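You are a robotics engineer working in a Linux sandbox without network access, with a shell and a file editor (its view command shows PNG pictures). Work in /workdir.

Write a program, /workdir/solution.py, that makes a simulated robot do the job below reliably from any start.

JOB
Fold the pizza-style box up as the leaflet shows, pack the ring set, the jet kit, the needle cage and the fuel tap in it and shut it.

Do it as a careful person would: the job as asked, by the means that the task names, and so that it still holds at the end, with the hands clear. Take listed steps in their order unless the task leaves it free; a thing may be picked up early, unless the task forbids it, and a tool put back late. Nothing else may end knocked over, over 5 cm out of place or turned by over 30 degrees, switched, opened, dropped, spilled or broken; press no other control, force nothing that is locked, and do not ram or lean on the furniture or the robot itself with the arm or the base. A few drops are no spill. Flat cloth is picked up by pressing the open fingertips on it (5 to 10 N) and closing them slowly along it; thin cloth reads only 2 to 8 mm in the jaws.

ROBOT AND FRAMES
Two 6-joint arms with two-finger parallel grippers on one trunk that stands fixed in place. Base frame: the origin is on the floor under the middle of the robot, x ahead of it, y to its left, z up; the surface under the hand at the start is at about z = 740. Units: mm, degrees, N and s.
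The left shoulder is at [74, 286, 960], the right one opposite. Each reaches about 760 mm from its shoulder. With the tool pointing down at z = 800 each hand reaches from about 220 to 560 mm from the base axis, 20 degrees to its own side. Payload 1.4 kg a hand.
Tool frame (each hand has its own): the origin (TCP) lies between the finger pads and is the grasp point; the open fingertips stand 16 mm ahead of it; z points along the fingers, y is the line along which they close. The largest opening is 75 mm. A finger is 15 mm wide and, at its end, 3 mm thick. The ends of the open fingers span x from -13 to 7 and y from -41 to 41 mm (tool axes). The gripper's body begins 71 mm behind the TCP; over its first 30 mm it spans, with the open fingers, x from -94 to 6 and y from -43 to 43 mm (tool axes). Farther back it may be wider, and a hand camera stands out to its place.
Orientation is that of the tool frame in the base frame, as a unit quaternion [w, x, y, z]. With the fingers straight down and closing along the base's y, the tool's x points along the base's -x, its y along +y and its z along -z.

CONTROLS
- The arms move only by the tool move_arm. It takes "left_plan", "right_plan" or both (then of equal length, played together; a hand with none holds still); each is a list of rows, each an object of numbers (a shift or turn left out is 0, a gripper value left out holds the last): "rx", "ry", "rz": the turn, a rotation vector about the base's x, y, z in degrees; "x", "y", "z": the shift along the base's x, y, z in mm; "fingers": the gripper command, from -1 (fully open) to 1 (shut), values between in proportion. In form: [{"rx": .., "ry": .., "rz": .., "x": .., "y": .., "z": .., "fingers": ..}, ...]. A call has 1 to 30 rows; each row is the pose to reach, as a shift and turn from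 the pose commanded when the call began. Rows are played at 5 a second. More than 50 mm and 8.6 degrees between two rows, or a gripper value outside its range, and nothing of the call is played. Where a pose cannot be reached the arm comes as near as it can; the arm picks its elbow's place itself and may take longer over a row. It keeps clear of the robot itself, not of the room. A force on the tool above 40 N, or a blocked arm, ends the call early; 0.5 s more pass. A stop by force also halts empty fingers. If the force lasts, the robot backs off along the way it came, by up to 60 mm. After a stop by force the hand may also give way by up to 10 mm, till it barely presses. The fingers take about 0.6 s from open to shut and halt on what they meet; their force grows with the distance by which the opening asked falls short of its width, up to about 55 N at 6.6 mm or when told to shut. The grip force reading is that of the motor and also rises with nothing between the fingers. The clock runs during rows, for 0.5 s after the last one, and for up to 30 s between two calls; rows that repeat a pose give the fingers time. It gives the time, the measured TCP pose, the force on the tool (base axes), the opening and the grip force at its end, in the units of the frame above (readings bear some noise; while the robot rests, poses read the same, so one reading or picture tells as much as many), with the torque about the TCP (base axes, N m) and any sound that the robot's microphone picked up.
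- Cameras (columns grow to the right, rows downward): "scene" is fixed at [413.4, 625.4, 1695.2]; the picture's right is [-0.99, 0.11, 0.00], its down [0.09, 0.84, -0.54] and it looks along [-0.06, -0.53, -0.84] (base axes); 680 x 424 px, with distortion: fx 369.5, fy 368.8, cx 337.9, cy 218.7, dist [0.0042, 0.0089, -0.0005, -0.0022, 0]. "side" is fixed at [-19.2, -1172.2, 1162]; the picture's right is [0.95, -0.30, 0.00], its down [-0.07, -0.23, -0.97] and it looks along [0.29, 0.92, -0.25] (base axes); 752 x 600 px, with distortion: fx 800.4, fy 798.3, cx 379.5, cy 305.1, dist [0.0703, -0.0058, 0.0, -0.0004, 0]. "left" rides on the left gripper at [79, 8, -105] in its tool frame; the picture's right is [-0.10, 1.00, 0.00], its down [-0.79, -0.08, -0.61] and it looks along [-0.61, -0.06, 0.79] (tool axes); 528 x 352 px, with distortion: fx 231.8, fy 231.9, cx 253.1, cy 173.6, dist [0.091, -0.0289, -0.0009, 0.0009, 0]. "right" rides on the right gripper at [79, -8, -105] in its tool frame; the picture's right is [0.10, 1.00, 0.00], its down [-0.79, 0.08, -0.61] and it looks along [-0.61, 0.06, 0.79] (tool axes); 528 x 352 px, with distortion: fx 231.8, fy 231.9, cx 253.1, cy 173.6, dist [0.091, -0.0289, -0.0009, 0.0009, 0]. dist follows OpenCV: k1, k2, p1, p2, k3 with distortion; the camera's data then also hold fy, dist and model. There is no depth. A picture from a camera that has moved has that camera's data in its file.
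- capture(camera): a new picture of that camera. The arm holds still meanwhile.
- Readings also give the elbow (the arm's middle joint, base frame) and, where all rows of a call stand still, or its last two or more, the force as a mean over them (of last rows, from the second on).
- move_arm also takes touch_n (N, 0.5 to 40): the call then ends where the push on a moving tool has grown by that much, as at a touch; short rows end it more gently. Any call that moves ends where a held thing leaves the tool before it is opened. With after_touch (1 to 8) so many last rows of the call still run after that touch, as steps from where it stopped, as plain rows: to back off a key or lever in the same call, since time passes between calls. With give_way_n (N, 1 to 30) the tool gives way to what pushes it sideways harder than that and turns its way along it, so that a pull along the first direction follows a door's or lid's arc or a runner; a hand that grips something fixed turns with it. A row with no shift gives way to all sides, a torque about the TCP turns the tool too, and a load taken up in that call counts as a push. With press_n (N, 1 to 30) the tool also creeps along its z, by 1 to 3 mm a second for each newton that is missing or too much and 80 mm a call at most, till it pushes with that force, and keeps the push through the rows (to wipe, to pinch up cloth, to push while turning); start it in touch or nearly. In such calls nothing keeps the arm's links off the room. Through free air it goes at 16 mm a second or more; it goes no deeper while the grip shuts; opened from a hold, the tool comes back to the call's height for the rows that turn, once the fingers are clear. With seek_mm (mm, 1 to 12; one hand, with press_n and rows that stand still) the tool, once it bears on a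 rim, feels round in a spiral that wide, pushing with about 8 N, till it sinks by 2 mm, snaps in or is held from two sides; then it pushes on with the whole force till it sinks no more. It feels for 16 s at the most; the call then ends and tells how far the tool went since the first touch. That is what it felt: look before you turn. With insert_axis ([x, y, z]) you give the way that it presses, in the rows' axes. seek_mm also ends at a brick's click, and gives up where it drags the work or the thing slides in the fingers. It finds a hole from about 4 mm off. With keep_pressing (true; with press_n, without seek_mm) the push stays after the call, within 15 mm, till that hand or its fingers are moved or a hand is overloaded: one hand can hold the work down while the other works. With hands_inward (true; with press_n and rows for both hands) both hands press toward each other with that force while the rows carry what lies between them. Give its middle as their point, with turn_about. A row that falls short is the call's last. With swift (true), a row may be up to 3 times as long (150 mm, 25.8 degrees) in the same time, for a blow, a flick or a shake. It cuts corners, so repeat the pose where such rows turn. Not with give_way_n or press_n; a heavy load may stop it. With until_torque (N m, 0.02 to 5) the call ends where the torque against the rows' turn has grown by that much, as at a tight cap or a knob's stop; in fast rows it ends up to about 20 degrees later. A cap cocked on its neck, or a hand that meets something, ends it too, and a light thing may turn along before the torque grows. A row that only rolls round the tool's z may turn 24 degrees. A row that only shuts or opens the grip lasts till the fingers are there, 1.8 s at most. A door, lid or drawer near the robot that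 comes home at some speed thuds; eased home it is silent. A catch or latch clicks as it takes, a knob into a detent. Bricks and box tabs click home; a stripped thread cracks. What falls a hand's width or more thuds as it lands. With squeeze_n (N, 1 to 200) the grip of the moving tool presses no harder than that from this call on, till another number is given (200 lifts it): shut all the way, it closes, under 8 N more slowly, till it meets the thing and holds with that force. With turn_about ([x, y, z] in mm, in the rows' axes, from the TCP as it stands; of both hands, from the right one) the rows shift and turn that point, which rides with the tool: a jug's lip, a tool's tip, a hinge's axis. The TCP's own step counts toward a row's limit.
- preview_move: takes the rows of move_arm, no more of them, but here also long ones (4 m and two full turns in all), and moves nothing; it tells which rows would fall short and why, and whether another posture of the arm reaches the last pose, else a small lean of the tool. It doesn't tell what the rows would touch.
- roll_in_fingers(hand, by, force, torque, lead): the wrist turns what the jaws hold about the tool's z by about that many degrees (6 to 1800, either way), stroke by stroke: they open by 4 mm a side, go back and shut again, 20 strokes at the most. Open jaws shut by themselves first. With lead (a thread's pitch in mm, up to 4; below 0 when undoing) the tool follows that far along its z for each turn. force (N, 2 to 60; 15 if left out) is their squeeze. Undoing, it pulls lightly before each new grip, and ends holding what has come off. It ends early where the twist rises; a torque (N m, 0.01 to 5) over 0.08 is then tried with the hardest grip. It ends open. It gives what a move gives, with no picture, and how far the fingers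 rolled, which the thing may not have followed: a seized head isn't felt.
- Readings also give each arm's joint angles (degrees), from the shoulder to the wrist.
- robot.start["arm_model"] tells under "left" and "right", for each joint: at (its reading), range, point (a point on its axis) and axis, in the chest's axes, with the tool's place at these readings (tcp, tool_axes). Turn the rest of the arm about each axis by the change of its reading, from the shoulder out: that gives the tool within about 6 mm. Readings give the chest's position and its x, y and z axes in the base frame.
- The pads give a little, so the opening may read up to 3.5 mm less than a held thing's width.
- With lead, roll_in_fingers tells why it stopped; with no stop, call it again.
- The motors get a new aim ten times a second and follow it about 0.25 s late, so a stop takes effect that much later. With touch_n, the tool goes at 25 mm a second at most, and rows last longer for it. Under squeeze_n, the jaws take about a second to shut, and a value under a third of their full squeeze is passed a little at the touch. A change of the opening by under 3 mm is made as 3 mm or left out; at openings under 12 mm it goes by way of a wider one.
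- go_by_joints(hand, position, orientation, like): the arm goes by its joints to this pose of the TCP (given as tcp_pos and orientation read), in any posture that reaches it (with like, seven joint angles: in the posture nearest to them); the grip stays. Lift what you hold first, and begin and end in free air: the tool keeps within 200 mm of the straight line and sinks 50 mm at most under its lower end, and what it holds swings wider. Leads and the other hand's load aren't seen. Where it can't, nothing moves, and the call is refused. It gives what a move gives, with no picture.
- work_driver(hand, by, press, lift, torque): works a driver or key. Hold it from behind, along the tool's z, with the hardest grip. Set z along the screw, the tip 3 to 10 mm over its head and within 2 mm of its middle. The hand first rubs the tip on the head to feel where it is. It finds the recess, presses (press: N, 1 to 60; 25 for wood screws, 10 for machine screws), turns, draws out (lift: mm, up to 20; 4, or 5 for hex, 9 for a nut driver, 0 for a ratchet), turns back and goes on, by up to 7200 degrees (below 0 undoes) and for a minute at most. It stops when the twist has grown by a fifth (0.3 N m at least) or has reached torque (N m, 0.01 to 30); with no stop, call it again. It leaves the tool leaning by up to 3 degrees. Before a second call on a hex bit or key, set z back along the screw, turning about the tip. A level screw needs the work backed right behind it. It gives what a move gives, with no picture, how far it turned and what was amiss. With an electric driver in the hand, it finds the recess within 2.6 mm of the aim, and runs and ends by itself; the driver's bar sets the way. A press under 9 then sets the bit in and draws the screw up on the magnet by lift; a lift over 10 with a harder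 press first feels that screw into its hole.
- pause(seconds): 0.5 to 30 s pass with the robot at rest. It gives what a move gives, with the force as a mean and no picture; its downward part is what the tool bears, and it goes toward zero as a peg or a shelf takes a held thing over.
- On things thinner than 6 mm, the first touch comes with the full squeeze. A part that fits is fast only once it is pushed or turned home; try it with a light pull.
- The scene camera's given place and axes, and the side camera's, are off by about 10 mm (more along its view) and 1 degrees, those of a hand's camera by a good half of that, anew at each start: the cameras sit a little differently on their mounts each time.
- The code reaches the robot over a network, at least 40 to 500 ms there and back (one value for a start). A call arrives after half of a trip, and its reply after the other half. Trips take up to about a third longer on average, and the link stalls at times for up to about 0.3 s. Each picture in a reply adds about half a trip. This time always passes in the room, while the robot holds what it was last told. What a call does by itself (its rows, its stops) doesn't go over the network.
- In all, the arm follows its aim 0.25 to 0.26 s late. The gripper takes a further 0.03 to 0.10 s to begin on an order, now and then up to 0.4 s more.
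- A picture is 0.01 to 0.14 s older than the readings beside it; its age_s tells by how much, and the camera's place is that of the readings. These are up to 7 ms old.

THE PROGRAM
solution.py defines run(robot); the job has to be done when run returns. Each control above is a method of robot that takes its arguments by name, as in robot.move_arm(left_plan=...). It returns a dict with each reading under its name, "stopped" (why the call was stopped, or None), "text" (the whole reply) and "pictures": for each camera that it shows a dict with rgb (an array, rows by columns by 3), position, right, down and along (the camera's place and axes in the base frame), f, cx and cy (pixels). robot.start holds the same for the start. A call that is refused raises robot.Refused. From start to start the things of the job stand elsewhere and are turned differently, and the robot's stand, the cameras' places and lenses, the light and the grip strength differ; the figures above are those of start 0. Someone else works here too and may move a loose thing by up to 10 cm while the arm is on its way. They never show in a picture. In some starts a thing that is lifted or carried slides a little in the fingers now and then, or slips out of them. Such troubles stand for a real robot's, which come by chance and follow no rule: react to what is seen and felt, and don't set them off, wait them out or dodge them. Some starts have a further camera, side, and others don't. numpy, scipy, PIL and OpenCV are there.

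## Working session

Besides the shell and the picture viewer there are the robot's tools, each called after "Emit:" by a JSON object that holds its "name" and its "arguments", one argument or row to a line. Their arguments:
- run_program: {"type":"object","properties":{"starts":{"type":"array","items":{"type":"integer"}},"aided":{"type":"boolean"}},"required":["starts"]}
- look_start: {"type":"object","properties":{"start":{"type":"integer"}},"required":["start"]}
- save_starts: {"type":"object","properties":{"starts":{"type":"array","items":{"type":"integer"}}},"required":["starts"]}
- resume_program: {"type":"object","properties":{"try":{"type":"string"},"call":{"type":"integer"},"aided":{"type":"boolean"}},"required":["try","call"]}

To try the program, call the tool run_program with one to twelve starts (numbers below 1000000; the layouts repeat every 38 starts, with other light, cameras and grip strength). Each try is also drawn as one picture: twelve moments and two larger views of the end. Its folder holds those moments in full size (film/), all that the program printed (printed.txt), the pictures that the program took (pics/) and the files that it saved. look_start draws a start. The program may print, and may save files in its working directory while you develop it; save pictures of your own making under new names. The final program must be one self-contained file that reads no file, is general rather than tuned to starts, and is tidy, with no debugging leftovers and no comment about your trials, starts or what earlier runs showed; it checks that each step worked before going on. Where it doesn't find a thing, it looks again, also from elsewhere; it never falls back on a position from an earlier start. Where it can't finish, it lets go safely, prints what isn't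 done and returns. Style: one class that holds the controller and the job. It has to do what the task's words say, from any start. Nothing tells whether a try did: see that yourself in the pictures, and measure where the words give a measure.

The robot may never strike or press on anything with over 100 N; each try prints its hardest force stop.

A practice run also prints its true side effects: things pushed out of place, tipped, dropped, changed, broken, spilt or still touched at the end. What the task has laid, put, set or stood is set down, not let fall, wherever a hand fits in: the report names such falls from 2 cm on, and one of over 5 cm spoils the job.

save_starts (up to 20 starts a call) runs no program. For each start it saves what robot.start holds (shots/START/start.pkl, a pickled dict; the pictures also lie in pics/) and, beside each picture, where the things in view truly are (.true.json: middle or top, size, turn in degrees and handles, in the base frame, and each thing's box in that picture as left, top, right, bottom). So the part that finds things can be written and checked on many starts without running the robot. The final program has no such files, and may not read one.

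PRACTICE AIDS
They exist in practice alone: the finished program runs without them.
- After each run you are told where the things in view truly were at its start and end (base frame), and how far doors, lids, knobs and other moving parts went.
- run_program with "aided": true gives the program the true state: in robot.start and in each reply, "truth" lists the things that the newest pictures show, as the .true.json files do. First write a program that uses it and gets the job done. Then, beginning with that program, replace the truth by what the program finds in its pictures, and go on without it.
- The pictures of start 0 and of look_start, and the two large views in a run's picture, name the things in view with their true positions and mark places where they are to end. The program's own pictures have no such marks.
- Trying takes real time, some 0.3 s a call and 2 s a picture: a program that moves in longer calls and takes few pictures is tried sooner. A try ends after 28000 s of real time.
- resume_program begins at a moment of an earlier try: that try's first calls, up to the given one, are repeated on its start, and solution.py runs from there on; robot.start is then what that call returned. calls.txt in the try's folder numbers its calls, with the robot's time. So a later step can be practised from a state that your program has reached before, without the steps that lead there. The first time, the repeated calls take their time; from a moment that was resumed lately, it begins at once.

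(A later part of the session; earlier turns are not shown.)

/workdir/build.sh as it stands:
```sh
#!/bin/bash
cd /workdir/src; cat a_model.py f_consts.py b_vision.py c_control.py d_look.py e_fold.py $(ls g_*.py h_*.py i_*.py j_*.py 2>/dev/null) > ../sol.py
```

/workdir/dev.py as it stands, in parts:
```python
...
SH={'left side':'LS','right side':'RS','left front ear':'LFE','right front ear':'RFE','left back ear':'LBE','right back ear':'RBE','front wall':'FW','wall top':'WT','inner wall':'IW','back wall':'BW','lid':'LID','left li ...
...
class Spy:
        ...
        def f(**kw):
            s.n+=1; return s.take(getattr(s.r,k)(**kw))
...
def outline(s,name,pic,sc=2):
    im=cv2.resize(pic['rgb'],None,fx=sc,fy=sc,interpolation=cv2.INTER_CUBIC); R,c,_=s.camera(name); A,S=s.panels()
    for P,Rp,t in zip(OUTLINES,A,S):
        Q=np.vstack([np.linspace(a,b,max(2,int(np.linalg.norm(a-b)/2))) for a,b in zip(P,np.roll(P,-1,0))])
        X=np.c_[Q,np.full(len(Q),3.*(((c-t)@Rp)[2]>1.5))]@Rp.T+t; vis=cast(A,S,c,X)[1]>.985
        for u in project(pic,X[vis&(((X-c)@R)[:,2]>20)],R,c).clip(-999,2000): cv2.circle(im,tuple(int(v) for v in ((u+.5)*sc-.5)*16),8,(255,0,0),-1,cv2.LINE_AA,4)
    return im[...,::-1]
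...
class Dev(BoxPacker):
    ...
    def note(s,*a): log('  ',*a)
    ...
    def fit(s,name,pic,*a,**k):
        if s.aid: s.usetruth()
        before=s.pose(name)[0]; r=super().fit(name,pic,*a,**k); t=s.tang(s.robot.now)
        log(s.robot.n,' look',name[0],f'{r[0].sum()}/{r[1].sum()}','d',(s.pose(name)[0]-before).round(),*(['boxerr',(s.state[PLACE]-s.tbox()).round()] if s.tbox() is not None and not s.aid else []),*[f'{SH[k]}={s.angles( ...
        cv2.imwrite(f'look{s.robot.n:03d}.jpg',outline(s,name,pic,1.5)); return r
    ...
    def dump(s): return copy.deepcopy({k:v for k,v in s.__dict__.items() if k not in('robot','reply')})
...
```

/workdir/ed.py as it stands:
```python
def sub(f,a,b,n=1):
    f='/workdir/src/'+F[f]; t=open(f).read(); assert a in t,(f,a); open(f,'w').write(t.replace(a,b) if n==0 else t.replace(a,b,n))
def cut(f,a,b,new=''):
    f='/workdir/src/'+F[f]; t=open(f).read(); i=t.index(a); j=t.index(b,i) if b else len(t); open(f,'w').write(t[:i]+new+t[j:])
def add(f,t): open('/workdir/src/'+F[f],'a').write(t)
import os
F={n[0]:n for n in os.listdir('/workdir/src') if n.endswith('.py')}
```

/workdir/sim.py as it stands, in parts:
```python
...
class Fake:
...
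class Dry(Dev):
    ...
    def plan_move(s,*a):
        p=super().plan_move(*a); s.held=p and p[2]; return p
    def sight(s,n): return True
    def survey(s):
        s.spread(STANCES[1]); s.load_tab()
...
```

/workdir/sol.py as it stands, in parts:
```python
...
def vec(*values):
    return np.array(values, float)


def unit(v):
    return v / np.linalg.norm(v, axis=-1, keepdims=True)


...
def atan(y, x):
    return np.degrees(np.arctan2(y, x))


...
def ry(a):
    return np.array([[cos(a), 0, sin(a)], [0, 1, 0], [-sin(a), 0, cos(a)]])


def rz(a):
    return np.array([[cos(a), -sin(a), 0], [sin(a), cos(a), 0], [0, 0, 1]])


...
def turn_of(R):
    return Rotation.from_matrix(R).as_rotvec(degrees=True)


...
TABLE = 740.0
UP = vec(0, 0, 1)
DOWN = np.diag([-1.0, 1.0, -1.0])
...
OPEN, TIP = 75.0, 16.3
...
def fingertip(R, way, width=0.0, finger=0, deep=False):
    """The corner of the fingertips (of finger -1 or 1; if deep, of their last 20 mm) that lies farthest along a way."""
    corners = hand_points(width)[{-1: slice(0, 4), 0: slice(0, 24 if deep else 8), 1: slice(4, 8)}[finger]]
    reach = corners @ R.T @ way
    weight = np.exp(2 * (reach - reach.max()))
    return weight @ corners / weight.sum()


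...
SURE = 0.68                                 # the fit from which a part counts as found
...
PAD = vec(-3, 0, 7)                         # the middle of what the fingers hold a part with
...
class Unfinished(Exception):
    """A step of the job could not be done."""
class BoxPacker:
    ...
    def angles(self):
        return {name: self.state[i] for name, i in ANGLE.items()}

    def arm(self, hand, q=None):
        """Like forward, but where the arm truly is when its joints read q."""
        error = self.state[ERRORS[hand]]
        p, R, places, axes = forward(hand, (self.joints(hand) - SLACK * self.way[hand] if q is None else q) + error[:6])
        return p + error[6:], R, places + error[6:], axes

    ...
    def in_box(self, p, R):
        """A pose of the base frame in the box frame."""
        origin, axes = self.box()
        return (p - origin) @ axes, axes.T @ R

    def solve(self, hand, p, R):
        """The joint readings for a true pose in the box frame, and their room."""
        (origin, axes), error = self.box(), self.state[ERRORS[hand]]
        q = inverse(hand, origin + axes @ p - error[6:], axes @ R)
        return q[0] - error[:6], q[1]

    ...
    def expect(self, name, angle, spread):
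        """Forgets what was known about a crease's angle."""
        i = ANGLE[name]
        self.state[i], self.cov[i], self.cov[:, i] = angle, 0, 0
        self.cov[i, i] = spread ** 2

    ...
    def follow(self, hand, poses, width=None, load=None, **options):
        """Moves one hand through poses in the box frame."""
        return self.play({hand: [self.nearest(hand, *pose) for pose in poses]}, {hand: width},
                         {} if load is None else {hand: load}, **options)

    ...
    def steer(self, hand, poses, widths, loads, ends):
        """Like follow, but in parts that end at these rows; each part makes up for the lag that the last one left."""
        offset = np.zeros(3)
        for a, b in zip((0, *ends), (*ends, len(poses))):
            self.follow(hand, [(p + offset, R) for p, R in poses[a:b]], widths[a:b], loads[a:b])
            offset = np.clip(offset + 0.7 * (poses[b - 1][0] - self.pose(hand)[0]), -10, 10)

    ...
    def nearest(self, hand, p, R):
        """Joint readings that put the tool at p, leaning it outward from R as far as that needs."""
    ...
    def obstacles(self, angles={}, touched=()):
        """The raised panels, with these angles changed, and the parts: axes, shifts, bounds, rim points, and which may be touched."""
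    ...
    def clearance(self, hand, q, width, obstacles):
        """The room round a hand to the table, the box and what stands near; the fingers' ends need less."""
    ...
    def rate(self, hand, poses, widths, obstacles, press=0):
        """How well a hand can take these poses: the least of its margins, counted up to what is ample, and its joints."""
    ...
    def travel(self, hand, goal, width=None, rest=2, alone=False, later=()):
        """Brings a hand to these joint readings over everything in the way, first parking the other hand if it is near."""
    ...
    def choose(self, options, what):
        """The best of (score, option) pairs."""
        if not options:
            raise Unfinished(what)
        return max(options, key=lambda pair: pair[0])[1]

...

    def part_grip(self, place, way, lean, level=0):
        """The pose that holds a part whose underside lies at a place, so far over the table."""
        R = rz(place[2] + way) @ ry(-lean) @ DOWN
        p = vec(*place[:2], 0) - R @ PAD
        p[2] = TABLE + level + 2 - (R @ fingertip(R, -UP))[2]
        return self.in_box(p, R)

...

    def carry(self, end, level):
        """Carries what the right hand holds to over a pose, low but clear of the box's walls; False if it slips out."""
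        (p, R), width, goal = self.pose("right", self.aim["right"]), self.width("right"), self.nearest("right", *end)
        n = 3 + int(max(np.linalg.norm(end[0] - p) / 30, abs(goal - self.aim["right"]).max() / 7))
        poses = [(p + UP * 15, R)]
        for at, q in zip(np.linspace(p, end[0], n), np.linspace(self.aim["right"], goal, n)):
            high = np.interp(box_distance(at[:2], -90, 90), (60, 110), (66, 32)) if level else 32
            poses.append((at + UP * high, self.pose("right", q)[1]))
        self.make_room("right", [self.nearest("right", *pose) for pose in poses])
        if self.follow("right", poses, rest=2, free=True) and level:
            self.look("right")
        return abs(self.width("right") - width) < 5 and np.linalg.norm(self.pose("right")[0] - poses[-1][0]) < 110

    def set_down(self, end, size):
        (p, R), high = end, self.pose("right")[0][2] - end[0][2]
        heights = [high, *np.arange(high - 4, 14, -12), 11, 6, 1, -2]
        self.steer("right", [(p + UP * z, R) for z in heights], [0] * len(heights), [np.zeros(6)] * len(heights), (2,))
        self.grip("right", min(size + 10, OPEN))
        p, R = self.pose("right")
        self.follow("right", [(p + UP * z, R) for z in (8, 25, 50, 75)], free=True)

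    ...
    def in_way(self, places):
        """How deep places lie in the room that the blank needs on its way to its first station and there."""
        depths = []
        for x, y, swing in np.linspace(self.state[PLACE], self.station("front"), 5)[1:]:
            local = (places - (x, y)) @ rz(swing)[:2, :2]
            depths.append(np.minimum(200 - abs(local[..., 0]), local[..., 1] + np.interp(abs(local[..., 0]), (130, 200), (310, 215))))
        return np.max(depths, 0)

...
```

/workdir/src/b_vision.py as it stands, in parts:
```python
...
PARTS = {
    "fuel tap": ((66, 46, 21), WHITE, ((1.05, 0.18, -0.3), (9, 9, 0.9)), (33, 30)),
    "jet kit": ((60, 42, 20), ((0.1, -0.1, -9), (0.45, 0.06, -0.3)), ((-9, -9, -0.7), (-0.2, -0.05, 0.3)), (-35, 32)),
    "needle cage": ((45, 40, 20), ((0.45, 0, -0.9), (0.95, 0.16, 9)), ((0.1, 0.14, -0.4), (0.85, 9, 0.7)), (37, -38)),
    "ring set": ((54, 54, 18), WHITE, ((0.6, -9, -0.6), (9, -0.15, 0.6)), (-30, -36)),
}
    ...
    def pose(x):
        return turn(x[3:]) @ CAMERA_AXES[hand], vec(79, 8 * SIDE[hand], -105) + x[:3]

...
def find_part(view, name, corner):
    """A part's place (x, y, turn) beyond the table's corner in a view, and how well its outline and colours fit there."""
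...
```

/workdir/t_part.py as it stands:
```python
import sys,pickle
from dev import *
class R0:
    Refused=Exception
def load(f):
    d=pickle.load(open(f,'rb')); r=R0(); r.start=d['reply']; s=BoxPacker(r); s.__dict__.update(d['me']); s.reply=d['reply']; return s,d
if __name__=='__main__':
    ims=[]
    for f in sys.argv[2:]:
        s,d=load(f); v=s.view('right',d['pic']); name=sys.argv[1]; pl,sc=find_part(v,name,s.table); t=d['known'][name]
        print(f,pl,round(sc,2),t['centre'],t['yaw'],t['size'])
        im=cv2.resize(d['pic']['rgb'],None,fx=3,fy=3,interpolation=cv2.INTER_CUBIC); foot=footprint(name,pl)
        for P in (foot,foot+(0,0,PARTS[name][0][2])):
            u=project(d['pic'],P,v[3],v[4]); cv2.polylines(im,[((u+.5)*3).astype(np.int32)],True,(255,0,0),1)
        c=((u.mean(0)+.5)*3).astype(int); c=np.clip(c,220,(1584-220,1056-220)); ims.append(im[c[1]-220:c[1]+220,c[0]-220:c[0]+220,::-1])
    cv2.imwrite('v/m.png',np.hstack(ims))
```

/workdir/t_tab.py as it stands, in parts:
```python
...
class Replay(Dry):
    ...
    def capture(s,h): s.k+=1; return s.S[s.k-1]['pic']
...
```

```bash
cd /workdir; cat > t_pick.py <<'E'
from sim import *
def one(n):
    import os; os.chdir('/tmp'); s=Dry(Fake(n)); s.survey(); out=[]
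    for name in PARTS:
        (length,width,_),O=PARTS[name][0],[s.obstacles({},[name])]; res={}
        for hand in HANDS[::-1]:
            best=(-99,)
            for way,lean,skew in product(range(0,360,90),range(-40,71,10),(0,-12,12,-24,24)):
                size=length if way%180 else width
                p,R=s.part_grip(s.parts[name],way+skew,lean); sc,path=s.rate(hand,[(p,R),(p+UP*30,R),(p+UP*60,R)],OPEN,O)
                if sc>0: best=max(best,(round(min(sc,8)-abs(lean-10)/10-abs(skew)/5-(size-width)/3,1),way,lean,skew))
            res[hand]=best
            if best[0]>4: break
        if res['right'][0]<=4: out.append(f"{name} {s.parts[name]} inway {s.in_way(s.parts[name][:2]):.0f} {res}")
    return n,out
from multiprocessing import Pool
with Pool(2) as p:
    for n,o in p.imap(one,range(38)):
        for l in o: print(n,l)
E
OMP_NUM_THREADS=1 python3 t_pick.py
```

```text
1 ring set [ 649. -201.  -97.] inway -24 {'right': (np.float64(0.7), 90, 30, 12), 'left': (-99,)}
2 needle cage [ 653. -106. -114.] inway -52 {'right': (np.float64(-0.0), 180, 40, -24), 'left': (-99,)}
3 fuel tap [ 695. -167.  169.] inway -61 {'right': (np.float64(-6.4), 180, 50, -12), 'left': (-99,)}
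8 needle cage [209.  -1. 137.] inway 56 {'right': (0.2, 180, -20, 24), 'left': (0.2, 180, -20, 24)}
9 ring set [ 669.  -13. -102.] inway -69 {'right': (-99,), 'left': (np.float64(-6.4), 90, 50, -12)}
13 jet kit [ 225. -418. -115.] inway -118 {'right': (2.6, 180, -20, -12), 'left': (-99,)}
14 jet kit [599.  -5.  -8.] inway -11 {'right': (2.6, 0, 40, 12), 'left': (5.0, 0, 40, 0)}
17 jet kit [654. -24. -87.] inway 49 {'right': (np.float64(-12.4), 90, 50, 12), 'left': (-99,)}
20 jet kit [ 610. -311.   98.] inway -65 {'right': (np.float64(0.6), 180, 30, 24), 'left': (-99,)}
21 fuel tap [ 711. -259. -169.] inway -80 {'right': (np.float64(-4.0), 180, 50, 0), 'left': (-99,)}
```

```bash
cd /workdir; cat > t_pick2.py <<'E'
from sim import *
import os; os.chdir('/tmp')
for n,name in ((9,'ring set'),(17,'jet kit'),(3,'fuel tap'),(21,'fuel tap'),(30,'fuel tap')):
    s=Dry(Fake(n)); s.survey(); O=s.obstacles({},[name]); print(n,name,s.parts[name],'leaf',cdist(s.leaflet[:,:2],[s.parts[name][:2]]).min().round()); L=[]
    for back in (0,13):
      for way,lean,skew in product(range(0,360,90),range(-30,71,10),(0,-12,12,-24,24)):
        p,R=s.part_grip(s.parts[name],way+skew,lean); p=p+unit(R[:,0]*(1,1,0))*back*np.sign(R[:,0]@(s.in_box(vec(60,-300,740),DOWN)[0]-p)); q,room=s.solve('right',p,R)
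        if room>-6: c=s.clearance('right',q,OPEN,O); L.append((round(min(room*1.5-3,c,8)-abs(skew)/5,1),back,way,lean,skew,round(room,1),round(c,1),q.round()))
    L.sort(key=lambda x:-x[0])
    for b in (0,13):
        for l in [l for l in L if l[1]==b][:3]: print('  ',*l)
E
OMP_NUM_THREADS=1 python3 t_pick2.py
```

```text
Traceback (most recent call last):
  File "/workdir/t_pick2.py", line 4, in <module>
    s=Dry(Fake(n)); s.survey(); O=s.obstacles({},[name]); print(n,name,s.parts[name],'leaf',cdist(s.leaflet[:,:2],[s.parts[name][:2]]).min().round()); L=[]
                                                                                            ~~~~~~~~~~~~~~~~~~~~~~~~~~~~~~~~~~~~~~~~~~~~~~^^
ValueError: zero-size array to reduction operation minimum which has no identity
```

```bash
cd /workdir; ls v/tab*.pkl | wc -l; sed -i 's/\.min()\.round()); L/.min(initial=999).round()); L/' t_pick2.py; OMP_NUM_THREADS=1 python3 t_pick2.py
```

```text
12
9 ring set [ 669.  -13. -102.] leaf 999.0
   -3.1 0 90 50 12 1.5 0.0 [ 30.  80.  37.  17. 112.  20.]
   -9.9 0 180 50 -24 -1.4 0.0 [ 20.  83.  31.  22.  65. -23.]
   -11.8 0 90 50 24 6.6 -7.0 [ 28.  75.  47.   9. 102.  10.]
   -2.4 13 90 50 12 6.6 0.0 [ 30.  75.  47.  12. 113.  21.]
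   -4.8 13 90 50 24 10.9 0.0 [ 28.  71.  56.   4. 102.  10.]
   -4.8 13 180 50 -24 4.5 0.0 [ 19.  77.  43.  16.  64. -24.]
17 jet kit [654. -24. -87.] leaf 999.0
   -2.4 0 90 50 12 13.1 0.0 [27. 69. 60.  1. 99.  8.]
   -4.8 0 90 50 24 13.8 0.0 [25. 69. 61.  0. 88. -2.]
   -6.7 0 90 40 12 -0.9 14.8 [26. 80. 32. 29. 97.  9.]
   3.1 13 90 40 12 5.7 13.9 [27. 73. 45. 22. 97.  9.]
   2.0 13 90 40 24 6.5 6.8 [25. 73. 47. 21. 88. -2.]
   -0.4 13 90 40 0 1.7 9.2 [ 28.  77.  37.  29. 106.  20.]
3 fuel tap [ 695. -167.  169.] leaf 999.0
   -1.5 0 180 40 12 2.6 2.2 [13. 76. 39. 25. 98. 10.]
   -2.3 0 180 40 24 3.7 2.7 [12. 75. 41. 24. 89. -1.]
   -2.4 0 180 50 -12 6.3 0.0 [ 18.  75.  46.  17. 120.  29.]
   3.5 13 180 40 0 4.3 5.7 [ 15.  74.  42.  26. 107.  21.]
   -0.3 13 180 40 12 7.9 2.1 [14. 71. 50. 20. 98. 10.]
   -2.4 13 180 50 -12 9.7 0.0 [ 19.  72.  53.  14. 121.  30.]
21 fuel tap [ 711. -259. -169.] leaf 999.0
   0.0 0 180 50 0 14.2 0.0 [ 2. 68. 62.  0. 83. -6.]
   -1.0 0 180 40 0 1.3 12.4 [ 3. 78. 36. 26. 85. -6.]
   -2.4 0 180 50 12 12.0 0.0 [ -0.  70.  58.   5.  73. -15.]
   7.7 13 180 40 0 7.1 13.4 [ 2. 72. 48. 20. 84. -7.]
   0.9 13 180 40 12 4.2 18.8 [  0.  75.  42.  25.  76. -18.]
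   0.0 13 180 50 0 17.5 0.0 [ 2. 65. 69. -3. 83. -6.]
30 fuel tap [ 252. -172.  -22.] leaf 461.0
   8.0 0 0 -30 0 40.6 16.3 [ 15.  43. 115.  47.  72.  33.]
   8.0 0 0 -20 0 44.8 17.7 [ 18.  35. 123.  37.  77.  38.]
   8.0 0 0 -10 0 43.7 15.6 [ 21.  27. 131.  29.  83.  43.]
   8.0 13 0 -30 0 42.2 16.3 [ 16.  42. 118.  44.  72.  35.]
   8.0 13 0 -20 0 46.2 17.7 [ 20.  33. 126.  36.  77.  40.]
   8.0 13 0 -10 0 41.2 8.1 [ 23.  26. 134.  27.  83.  45.]
```

```bash
cd /workdir; cat > /tmp/e1.py <<'E'
from ed import *
cut('i','    def part_grip(','    def carry(','''    def part_grip(self, place, way, lean, short, level=0):
        """The pose that holds a part whose underside lies at a place, so far short of its middle and over the table."""
        heading = rz(place[2] + way)
        R = heading @ ry(-lean) @ DOWN
        p = vec(*place[:2], 0) - R @ PAD - heading[:, 0] * short
        p[2] = TABLE + level + 2 - (R @ fingertip(R, -UP))[2]
        return self.in_box(p, R)

    def sight(self, name, highs=(0,)):
        """Seeks a part in a new picture; its size there tells by which of these heights the right hand is higher than it reads."""
        view, last, found = self.view("right", self.capture("right")), self.parts.get(name, np.zeros(3)), []
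        for high in highs:
            place, score = find_part((*view[:-1], view[-1] + UP * (high + 2)), name, self.table)
            if score > SURE:
                found.append((score - high ** 2 / 1e4 + 0.04 * (np.linalg.norm((place - last)[:2]) < 25), (place, high)))
        self.note("sight", name, found and max(found, key=lambda f: f[0]))
        if found:
            self.parts[name], high = self.choose(found, name)
            return high

    def seek(self, name):
        """Looks for a part where it was last, and then all over its half of the table."""
        places = [self.parts.pop(name)[:2] - (40, 0)] if name in self.parts else []
        for x, y in places + [(330, -300), (470, -300), (470, -120), (330, -120), (380, 30)]:
            R = rz(atan(y + 300, x - 60)) @ ry(-10) @ DOWN
            self.travel("right", self.nearest("right", *self.in_box(vec(np.clip(x, 270, 520), y, TABLE + 150), R)), OPEN)
            if self.sight(name, (-12, 0)) is not None:
                return
        raise Unfinished(f"find the {name}")

    def plan_move(self, name, targets, level):
        """How to grip a part, its width there, and the pose and the place, of these (cost, place) targets, where to set it down."""
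        (length, width, _), obstacles, options = PARTS[name][0], [self.obstacles({}, [name])], []
        for way, lean, short in product(range(0, 360, 90), (*range(-30, 41, 10), 45), (0, 13)):
            size = length if way % 180 else width
            if level and size > width + 5 or short and lean < 40:
                continue
            for skew in (0, -12, 12, -24, 24)[:1 if size > 62 else 5]:
                p, R = self.part_grip(self.parts[name], way + skew, lean, short)
                score, path = self.rate("right", [(p + UP * z, R) for z in (0, 25, 60)], OPEN, obstacles)
                if score > 0:
                    break
            for cost, place in targets if score > 0 else ():
                ends = []
                for swing in (0, 180) if level else (-way,):
                    p, R = self.part_grip(place, way + swing - (way % 180 if level else 0), lean, short, level)
                    room, end = self.rate("right", [(p, R), (p + UP * (66 if level else 30), R)], size + 10, obstacles)
                    if room > 0:
                        total = min(score, 8) + min(room, 6) - cost - abs(lean - 10) / 10 - abs(skew) / 5 - (size - width) / 3 - short / 4
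                        plan = (way + skew, lean, short), size, (p, R), place + (0, 0, swing * (not level))
                        ends.append((total - abs(end[0] - path[0]).max() / 60, plan))
                options += ends
                if ends:
                    break
        return self.choose(options, name) if options else None

    def move_part(self, name, targets, level=0, goes=6):
        """Takes a part to the first of some places that can be reached; False if none can."""
        for _ in range(goes):
            if name not in self.parts:
                self.seek(name)
            plan, before = self.plan_move(name, targets(), level), self.parts[name]
            if plan is None:
                return False
            grip, size, end, place = plan
            (p, R), hover = self.part_grip(before, *grip), 52 + max(grip[1], 0) * 0.6
            self.travel("right", self.nearest("right", p + UP * hover, R), OPEN)
            high = self.sight(name, range(-18, 7, 6))
            if high is None:
                self.seek(name)
                continue
            period = 90 if PARTS[name][0][0] == PARTS[name][0][1] else 180
            change = self.parts[name] - before
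            change[2] = (change[2] + period / 2) % period - period / 2
            if np.linalg.norm(change / (25, 25, 15)) > 1:
                continue
            p, R = self.part_grip(before + change, *grip, -0.7 * high)
            self.steer("right", [(p + UP * z, R) for z in (42, 30, 22, 15, 9, 4, 0)], [OPEN] * 7, [np.zeros(6)] * 7, (2,))
            if -6 < self.grip("right", 0, 25) - size < 6 and self.carry(end, level):
                self.set_down(end, size)
                self.parts[name] = place
                return True
            (p, R), _ = self.pose("right"), self.grip("right", OPEN)
            self.follow("right", [(p + UP * z, R) for z in (15, 35, 55)], free=True)
            self.parts[name] = vec(*self.arm("right")[0][:2], before[2])
            self.seek(name)
        raise Unfinished(f"pick up the {name}")

''')
E
python3 /tmp/e1.py; sed -i 's/def sight(s,n): return True/def sight(s,n,*a): return 0/; s/s.held=p and p\[2\]/s.held=p and p[1]/' sim.py; ./build.sh; cat t_tab.py | head -30; OMP_NUM_THREADS=1 python3 sim.py 9 17 3 21 30 8 2>&1 | cut -c1-330
```

```text
from sim import *
import os
NS=[38, 39, 40, 42, 45, 46, 48, 50, 53, 56, 62, 68]
class Replay(Dry):
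    def spread(s,stance):
        if s.k>=4: s.k=2
        d=s.S[s.k]; s.reply=d['reply']
        for k in('aim','way','sent'): s.__dict__[k]=copy.deepcopy(d['me'][k])
        if s.k: [s.doubt(ERRORS[h][:6],.6) for h in HANDS]
    def capture(s,h): s.k+=1; return s.S[s.k-1]['pic']
    def fit(s,*a): return BoxPacker.fit(s,*a)
    def map_table(s,views):
        super().map_table(views); P=grid((100,-700),(900,700),4); im=np.zeros((*P.shape[:2],3),np.uint8)
        for v in views:
            t,sh=top_view((v[0],v[0]['rgb'],*v[2:]),P,TABLE); im[sh]=t[sh]
        f=lambda p:(int((p[1]+700)/4),int((p[0]-100)/4))
        for p in s.leaflet[s.leaflet[:,2]==TABLE]: cv2.circle(im,f(p),1,(255,0,0),-1)
        cv2.line(im,f((s.table[0],-700)),f((s.table[0],700)),(255,255,0)); cv2.line(im,f((0,s.table[1])),f((900,s.table[1])),(255,255,0))
        for k,p in s.parts.items(): cv2.polylines(im,[np.array([f(q) for q in footprint(k,p)])],True,(0,255,0))
        s.im=im[::-1,::-1,::-1].copy()
os.chdir('/tmp'); T=[]
for n in NS:
    s=Replay(Fake(n%38)); s.S=pickle.load(open(f'/workdir/runs/062_start{n}/survey.pkl','rb')); s.k=0; t=time.time(); s.survey()
    print(n%38,s.table,s.state[PLACE],len(s.parts),s.k,round(time.time()-t,1)); cv2.putText(s.im,str(n%38),(3,14),0,.5,(0,255,255),2); T.append(s.im); del s.S,s.im
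    pickle.dump(s.dump(),open(f'/workdir/v/tab{n%38}.pkl','wb'))
cv2.imwrite('/workdir/v/m.png',np.vstack([np.hstack(T[i:i+4]) for i in(0,4,8)]))
9 25s MARK retire [380. 10. -8.] 674 ['END ok'] !!=[]
17 24s MARK retire [380. 10. -8.] 656 ['END ok'] !!=[]
3 23s MARK retire [380. 10. -8.] 644 ['END ok'] !!=[]
21 23s MARK retire [380. 10. -8.] 643 ['END ok'] !!=[]
30 26s MARK retire [380. 10. -8.] 690 ['END ok'] !!=[]
8 25s MARK retire [380. 10. -8.] 651 ['END ok'] !!=[]
```

```bash
cd /workdir; cat > t_fit.py <<'E'
import glob,os,sys,collections
from t_part import *
from multiprocessing import Pool
def prev_tag(f):
    return ''
def one(f):
    s,d=load(f)
    if d['tag'] in('sight','survey','snap','<dictcomp>'): return None
    h=d['name']; prior=s.angles(); sd={k:np.sqrt(s.cov[i,i]) for k,i in ANGLE.items()}; t=time.time(); r=s.fit(h,d['pic']); t=time.time()-t
    a=s.angles(); post={k:np.sqrt(s.cov[i,i]) for k,i in ANGLE.items()}; p,R=s.pose(h); bx=s.state[PLACE]-d['box']
    if len(sys.argv)>2: cv2.imwrite('/tmp/fit_'+f[5:-4].replace('/','_')+'.jpg',outline(s,h,d['pic'],1.3))
    ref=f[:-4]+'.ref'
    if not os.path.exists(ref):
        z,_=load(f); z.state[PLACE]=d['box']; z.cov[PLACE]=0; z.cov[:,PLACE]=0; z.cov[PLACE,PLACE]=.5
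        for k,v in d['ang'].items(): z.expect(k,v,.5)
        z.fit(h,d['pic']); pickle.dump(z.pose(h),open(ref,'wb'))
    P,Q=pickle.load(open(ref,'rb'))
    return dict(f=f[5:-4],tag=d['tag'],h=h,dp=np.linalg.norm(p-P),da=np.linalg.norm(turn_of(R@Q.T)),bx=bx,t=t,share=r[0].sum()/max(1,r[1].sum()),n=r[1].sum(),
      ang={k:(prior[k],sd[k],a[k],post[k],v) for k,v in d['ang'].items() if sd[k]>1 or abs(a[k]-v)>2.5})
if __name__=='__main__':
    fs=sorted(f for g in sys.argv[1].split(',') for f in glob.glob('runs/'+g+'.pkl'))
    with Pool(2) as p: R=[r for r in p.map(one,fs,4) if r]
    pickle.dump(R,open('/tmp/fit.pkl','wb'))
    print(len(R),'t',np.mean([r['t'] for r in R]).round(2),'dp',np.percentile([r['dp'] for r in R],(50,90,97,100)),'share',100*np.percentile([r['share'] for r in R],(0,3,10,50)))
    G=collections.defaultdict(list)
    for r in R:
        for k,v in r['ang'].items(): G[(r['tag'],SH[k].lstrip('LR') if k!='lid' else 'LID',v[1]>3)].append((v[2]-v[4],v[0]-v[4],v[3]))
    for k,e in sorted(G.items()):
        e=np.array(e)
        if k[2] or (abs(e[:,0])>3).any(): print(*k,len(e),'bias',np.median(e[:,0]).round(1),'err',np.percentile(abs(e[:,0]),(50,90,100)),'prior',np.percentile(e[:,1],(0,50,100)),'sd',np.percentile(e[:,2],(50,100)),'n>4',(abs(e[:,0])>4).sum())
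E
OMP_NUM_THREADS=1 python3 t_fit.py '065_start*/look*'
```

```text
492 t 0.08 dp [ 0.8  3.  13.6 99.8] share [ 7.5 30.2 45.4 63.7]
carry BW False 6 bias 1.8 err [ 2.2 14.9 26.5] prior [-1.1  1.8 28.3] sd [1.3 1.8] n>4 1
fold_flat FL True 18 bias -0.8 err [0.9 2.1 2.8] prior [-8.3  0.2  3.9] sd [1.4 3. ] n>4 0
fold_flat IW True 12 bias -3.9 err [3.9 8.4 8.6] prior [-12.   -4.9   0.1] sd [7.  7.7] n>4 5
fold_flat S False 2 bias 11.9 err [11.9 14.7 15.4] prior [ 8.4 11.9 15.4] sd [0.5 0.5] n>4 2
fold_flat S True 79 bias 0.3 err [ 1.4  9.4 34.8] prior [-11.4   2.1  28.1] sd [ 1.6 12. ] n>4 14
fold_flat W False 1 bias 3.8 err [3.8 3.8 3.8] prior [3.9 3.9 3.9] sd [0.4 0.4] n>4 0
fold_flat W True 49 bias -1.9 err [ 2.5  6.2 62.9] prior [-18.    2.3  57.5] sd [ 1.5 12. ] n>4 14
fold_flat WT True 12 bias 3.2 err [3.2 7.5 7.7] prior [1.7 3.5 6.1] sd [6.2 6.6] n>4 5
fork_stroke FE False 10 bias -14.0 err [14.  14.4 14.4] prior [-14.4 -14.   10.2] sd [0.5 0.5] n>4 10
fork_stroke FW False 8 bias 20.4 err [20.4 38.8 39. ] prior [ 2.7 20.4 38.9] sd [0.5 0.5] n>4 4
fork_stroke IW False 4 bias 40.2 err [40.2 40.8 41. ] prior [40.  40.2 41. ] sd [0.5 0.5] n>4 4
fork_stroke WT False 4 bias 30.4 err [30.4 30.5 30.5] prior [30.  30.4 30.5] sd [0.5 0.5] n>4 4
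raise_front FW True 6 bias 3.4 err [3.4 4.6 4.9] prior [3.5 4.1 4.9] sd [ 4.9 10. ] n>4 2
raise_front IW True 6 bias 0.3 err [0.4 1.8 2. ] prior [-0.3  0.4  1.9] sd [11.1 12. ] n>4 0
raise_front S False 12 bias 4.4 err [4.4 4.6 4.9] prior [3.7 4.4 4.9] sd [0.5 0.5] n>4 8
raise_front WT True 6 bias 2.5 err [2.5 2.7 2.8] prior [1.7 2.5 2.8] sd [5.8 6. ] n>4 0
raise_lid FL False 6 bias 16.0 err [16.  16.6 16.7] prior [14.9 16.  16.7] sd [0.5 0.5] n>4 6
roll_over FE True 26 bias -9.6 err [ 9.6 10.2 17.5] prior [-17.5  -9.6   5.6] sd [12. 12.] n>4 18
roll_over FW True 13 bias -1.5 err [ 1.5 34.9 37.3] prior [-36.8   1.2  12. ] sd [2.  8.5] n>4 4
roll_over IW True 13 bias 0.6 err [10.8 37.5 39.1] prior [-39.2   0.8  15.2] sd [ 7.9 11.3] n>4 10
roll_over S True 16 bias -1.5 err [1.7 2.8 4.2] prior [-2.  -2.   3.5] sd [ 7.9 12. ] n>4 1
roll_over WT True 13 bias -11.0 err [11.4 51.2 54.4] prior [-54.5 -23.8  10. ] sd [ 8.7 11. ] n>4 11
shut BW True 5 bias -0.8 err [0.8 1.  1. ] prior [0.7 0.7 0.8] sd [3.  3.1] n>4 0
shut FL True 6 bias -0.5 err [ 0.5  7.5 14.2] prior [-0.8 -0.5 14.2] sd [5. 5.] n>4 1
shut LID True 6 bias 0.0 err [ 0.1 27.3 54.3] prior [-0.8 -0.6 55.2] sd [3.1 3.7] n>4 1
slide S True 31 bias -0.9 err [1.2 2.7 3.8] prior [-1.5 -0.1  0.8] sd [1.3 5. ] n>4 0
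stand_lid FL False 2 bias -6.2 err [6.2 6.8 7. ] prior [-7.  -6.2 -5.3] sd [0.5 0.5] n>4 2
stand_lid LID True 6 bias -0.6 err [ 0.8 13.1 24.5] prior [-23.7   0.3   2.3] sd [4.4 4.9] n>4 1
turn_ear BE True 16 bias 4.7 err [ 4.7 15.5 18. ] prior [ 0.9  4.7 18. ] sd [10. 10.] n>4 11
turn_ear FE True 12 bias 0.5 err [0.8 3.5 4.1] prior [0.3 0.7 1.3] sd [10. 10.] n>4 1
turn_ear S True 28 bias -0.6 err [0.9 2.9 6.7] prior [-0.1  0.2  6.8] sd [1.2 6. ] n>4 3
```

```bash
cd /workdir; cat > t_worst.py <<'E'
import pickle,sys,numpy as np
from dev import SH
R=pickle.load(open('/tmp/fit.pkl','rb')); th=float(sys.argv[2]) if len(sys.argv)>2 else 4
for r in R:
    if sys.argv[1]=='dp':
        if r['dp']>th: print(r['f'],r['tag'],r['h'],round(r['dp']),r['bx'].round(),round(r['share'],2),r['n'])
        continue
    for k,v in r['ang'].items():
        if SH[k] in sys.argv[1].split(',') and abs(v[2]-v[4])>th and v[1]>1: print(r['f'],r['tag'],r['h'],SH[k],'prior %.0f±%.0f est %.0f±%.0f true %.0f'%v,'share',round(r['share'],2))
E
python3 t_worst.py LBE,RBE 4; python3 t_worst.py LS,RS,LW,RW 6;  python3 t_worst.py dp 8
```

```text
065_start0/look256 turn_ear left RBE prior 93±10 est 93±10 true 87 share 0.6
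065_start1/look242 turn_ear left RBE prior 93±10 est 93±10 true 86 share 0.61
065_start1/look250 turn_ear left RBE prior 96±10 est 96±10 true 86 share 0.62
065_start1/look258 turn_ear left RBE prior 99±10 est 99±10 true 86 share 0.59
065_start1/look266 turn_ear left RBE prior 103±10 est 103±10 true 86 share 0.62
065_start1/look274 turn_ear left RBE prior 106±10 est 106±10 true 88 share 0.52
065_start2/look218 turn_ear left RBE prior 93±10 est 93±10 true 86 share 0.69
065_start4/look246 turn_ear left RBE prior 93±10 est 93±10 true 89 share 0.63
065_start5/look235 turn_ear left RBE prior 93±10 est 93±10 true 88 share 0.57
065_start5/look252 turn_ear left LBE prior 93±10 est 93±10 true 88 share 0.63
065_start8/look281 turn_ear left RBE prior 93±10 est 93±10 true 89 share 0.6
065_start0/look089 fold_flat right LS prior 33±12 est 43±4 true 33 share 0.68
065_start0/look098 fold_flat right LS prior 76±12 est 76±3 true 63 share 0.31
065_start1/look065 fold_flat right RS prior 23±12 est 35±7 true 0 share 0.64
065_start1/look071 fold_flat right RS prior 23±12 est 25±5 true 16 share 0.65
065_start1/look332 fold_flat left RW prior 67±12 est 73±4 true 10 share 0.4
065_start2/look045 fold_flat left LS prior 31±12 est 38±5 true 32 share 0.66
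065_start2/look086 fold_flat right RS prior 23±12 est 23±12 true 15 share 0.09
065_start2/look090 fold_flat right RS prior 33±12 est 44±5 true 30 share 0.58
065_start2/look109 fold_flat right RS prior 76±12 est 92±3 true 68 share 0.14
065_start3/look069 fold_flat right RS prior 23±12 est 19±3 true 9 share 0.66
065_start3/look075 fold_flat right RS prior 31±12 est 31±3 true 24 share 0.62
065_start4/look074 fold_flat right RS prior 33±12 est 33±12 true 27 share 0.1
065_start4/look307 fold_flat left RW prior 67±12 est 67±2 true 10 share 0.44
065_start4/look313 fold_flat left RW prior 40±12 est 40±12 true 32 share 0.14
065_start4/look328 fold_flat left RW prior 67±12 est 67±1 true 74 share 0.62
065_start5/look058 fold_flat left RS prior 33±12 est 33±12 true 27 share 0.13
065_start5/look070 fold_flat left RS prior 33±12 est 51±5 true 32 share 0.45
065_start5/look144 turn_ear right LS prior 80±6 est 80±6 true 74 share 0.72
065_start5/look295 fold_flat left RW prior 67±12 est 63±6 true 9 share 0.47
065_start5/look316 fold_flat left RW prior 67±12 est 76±1 true 82 share 0.62
065_start8/look092 fold_flat right RS prior 31±12 est 35±9 true 25 share 0.13
065_start0/look098 fold_flat right 15 [-19.  -8.  -3.] 0.31 114
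065_start1/look075 fold_flat right 21 [20.  3.  2.] 0.1 91
065_start1/look145 raise_front right 13 [ 1. -8. -2.] 0.64 45
065_start1/look280 take_wall right 9 [ 17. -12.   0.] 0.32 203
065_start2/look086 fold_flat right 23 [24.  5.  2.] 0.09 74
065_start2/look106 fold_flat right 10 [11.  1. -1.] 0.41 116
065_start2/look109 fold_flat right 24 [20.  2.  1.] 0.14 132
065_start3/look079 fold_flat right 27 [22.  6.  3.] 0.1 116
065_start4/look074 fold_flat right 19 [19.  3.  1.] 0.1 117
065_start4/look313 fold_flat left 22 [24. -1. -1.] 0.14 95
065_start5/look058 fold_flat left 32 [26. -7.  2.] 0.13 134
065_start5/look064 fold_flat left 34 [34. -8.  1.] 0.11 156
065_start5/look070 fold_flat left 13 [ 14. -10.   0.] 0.45 69
065_start5/look174 fork_stroke right 15 [-10.   1.  -1.] 0.32 241
065_start8/look092 fold_flat right 21 [21.  5.  0.] 0.13 116
065_start8/look096 fold_flat right 29 [25.  5.  4.] 0.08 120
065_start8/look188 fork_stroke right 15 [-12.  -3.  -1.] 0.32 259
065_start8/look375 stand_lid right 17 [ 2. 15.  0.] 0.08 53
065_start8/look441 shut right 100 [ 12. 100.  -0.] 0.11 156
```

```bash
cd /workdir; python3 mont.py v/m.png 0.62 3 runs/065_start0/look256.jpg runs/065_start5/look252.jpg runs/065_start1/look332.jpg runs/065_start2/look086.jpg runs/065_start1/look145.jpg $(python3 - <<'E'
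import pickle
R=pickle.load(open('/tmp/fit.pkl','rb'))
print(*['runs/'+r['f']+'.jpg' for r in R if r['tag']=='roll_over' and abs(r['ang'].get('inner wall',(0,0,0,0,0))[2]-r['ang'].get('inner wall',(0,0,0,0,0))[4])>10][:1])
E
); cat mont.py
```

```text
#!/usr/bin/env python3
"""mont.py out scale cols file[:x0,y0,x1,y1] ..."""
import sys
from PIL import Image, ImageDraw
out=sys.argv[1]; sc=float(sys.argv[2]); cols=int(sys.argv[3])
ims=[]
for a in sys.argv[4:]:
    f,_,c=a.partition(':')
    im=Image.open(f).convert('RGB')
    if c: im=im.crop(tuple(int(v) for v in c.split(',')))
    im=im.resize((int(im.width*sc),int(im.height*sc)),Image.LANCZOS)
    ImageDraw.Draw(im).text((3,3),f.split('/')[-1][:-4],fill=(255,255,0))
    ims.append(im)
w=max(i.width for i in ims); h=max(i.height for i in ims)
W=Image.new('RGB',(w*min(cols,len(ims)),h*((len(ims)+cols-1)//cols)))
for i,im in enumerate(ims): W.paste(im,((i%cols)*w,(i//cols)*h))
W.save(out)
```

View /workdir/v/m.png

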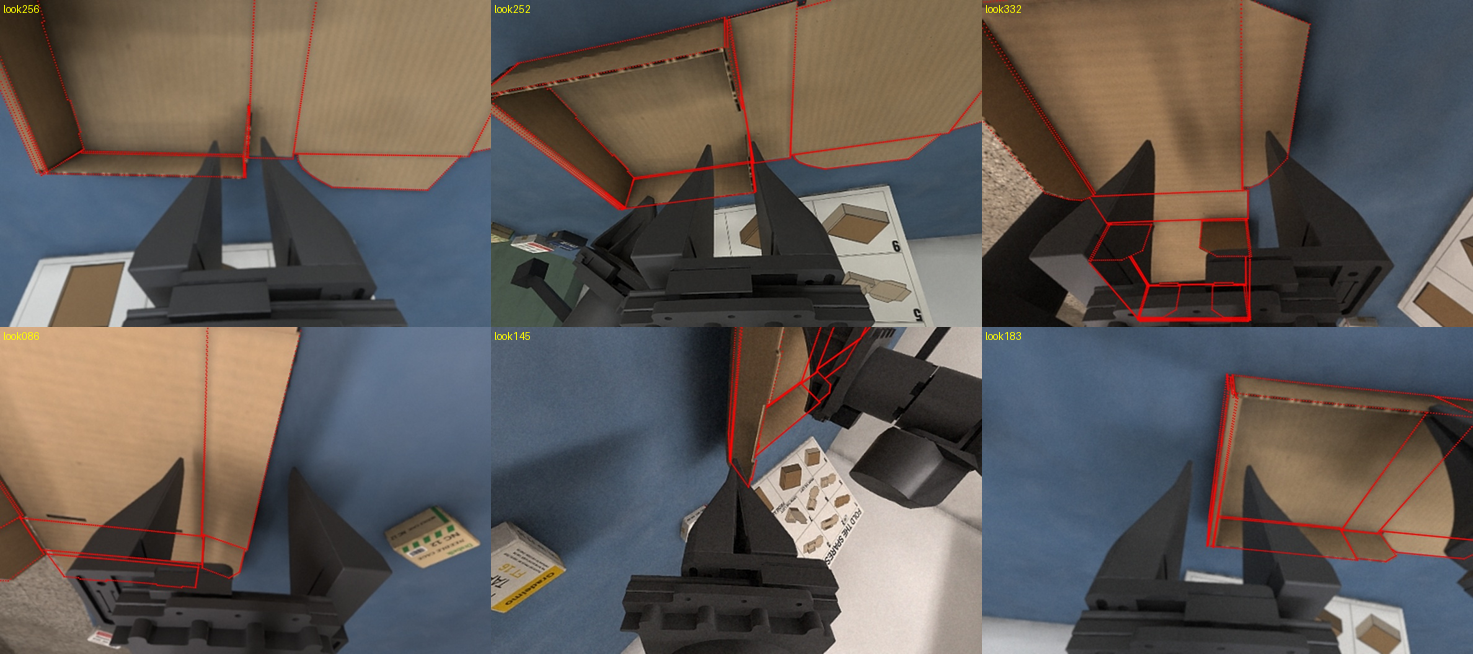

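```bash
cd /workdir; python3 - <<'E'
from t_part import *
ims=[]
for f,(x,y) in (('065_start0/look256',(200,70)),('065_start5/look252',(180,40)),('065_start1/look274',(190,60)),('065_start4/look313',(230,40)),('065_start0/look089',(140,70)),('065_start2/look152',(190,60))):
    try: d=pickle.load(open('runs/'+f+'.pkl','rb'))
    except Exception as e: print(e); continue
    ims.append(cv2.resize(d['pic']['rgb'][y:y+130,x:x+150,::-1],None,fx=3,fy=3,interpolation=cv2.INTER_CUBIC))
while len(ims)<6: ims.append(ims[0]*0)
cv2.imwrite('v/m.png',np.vstack([np.hstack(ims[:3]),np.hstack(ims[3:])]))
E
grep -n "look" runs/065_start2/log.txt | sed -n '22,34p' | cut -c1-120
```

```text
[Errno 2] No such file or directory: 'runs/065_start2/look152.pkl'
100:82 look r 65/110 d [5. 5. 8.] |
104:86 look r 49/80 d [-2. -2. -0.] |
110:90 look r 56/89 d [-0. 2. 1.] |
115:93 look l 90/149 d [0. 5. -1.] |
119:99 look l 94/158 d [1. 0. -0.] |
123:102 look r 60/82 d [2. 4. 2.] |
127:106 look r 62/110 d [-1. -2. -3.] |
132:109 look r 85/127 d [-1. -0. -1.] |
137:112 look r 69/122 d [1. 0. -0.] |
142:114 look r 80/140 d [3. 2. 2.] |
146:120 look r 79/157 d [-0. 0. -1.] |
152:125 look r 93/164 d [-2. 4. -1.] |
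157:131 look r 97/125 d [1. -1. -1.] |
```

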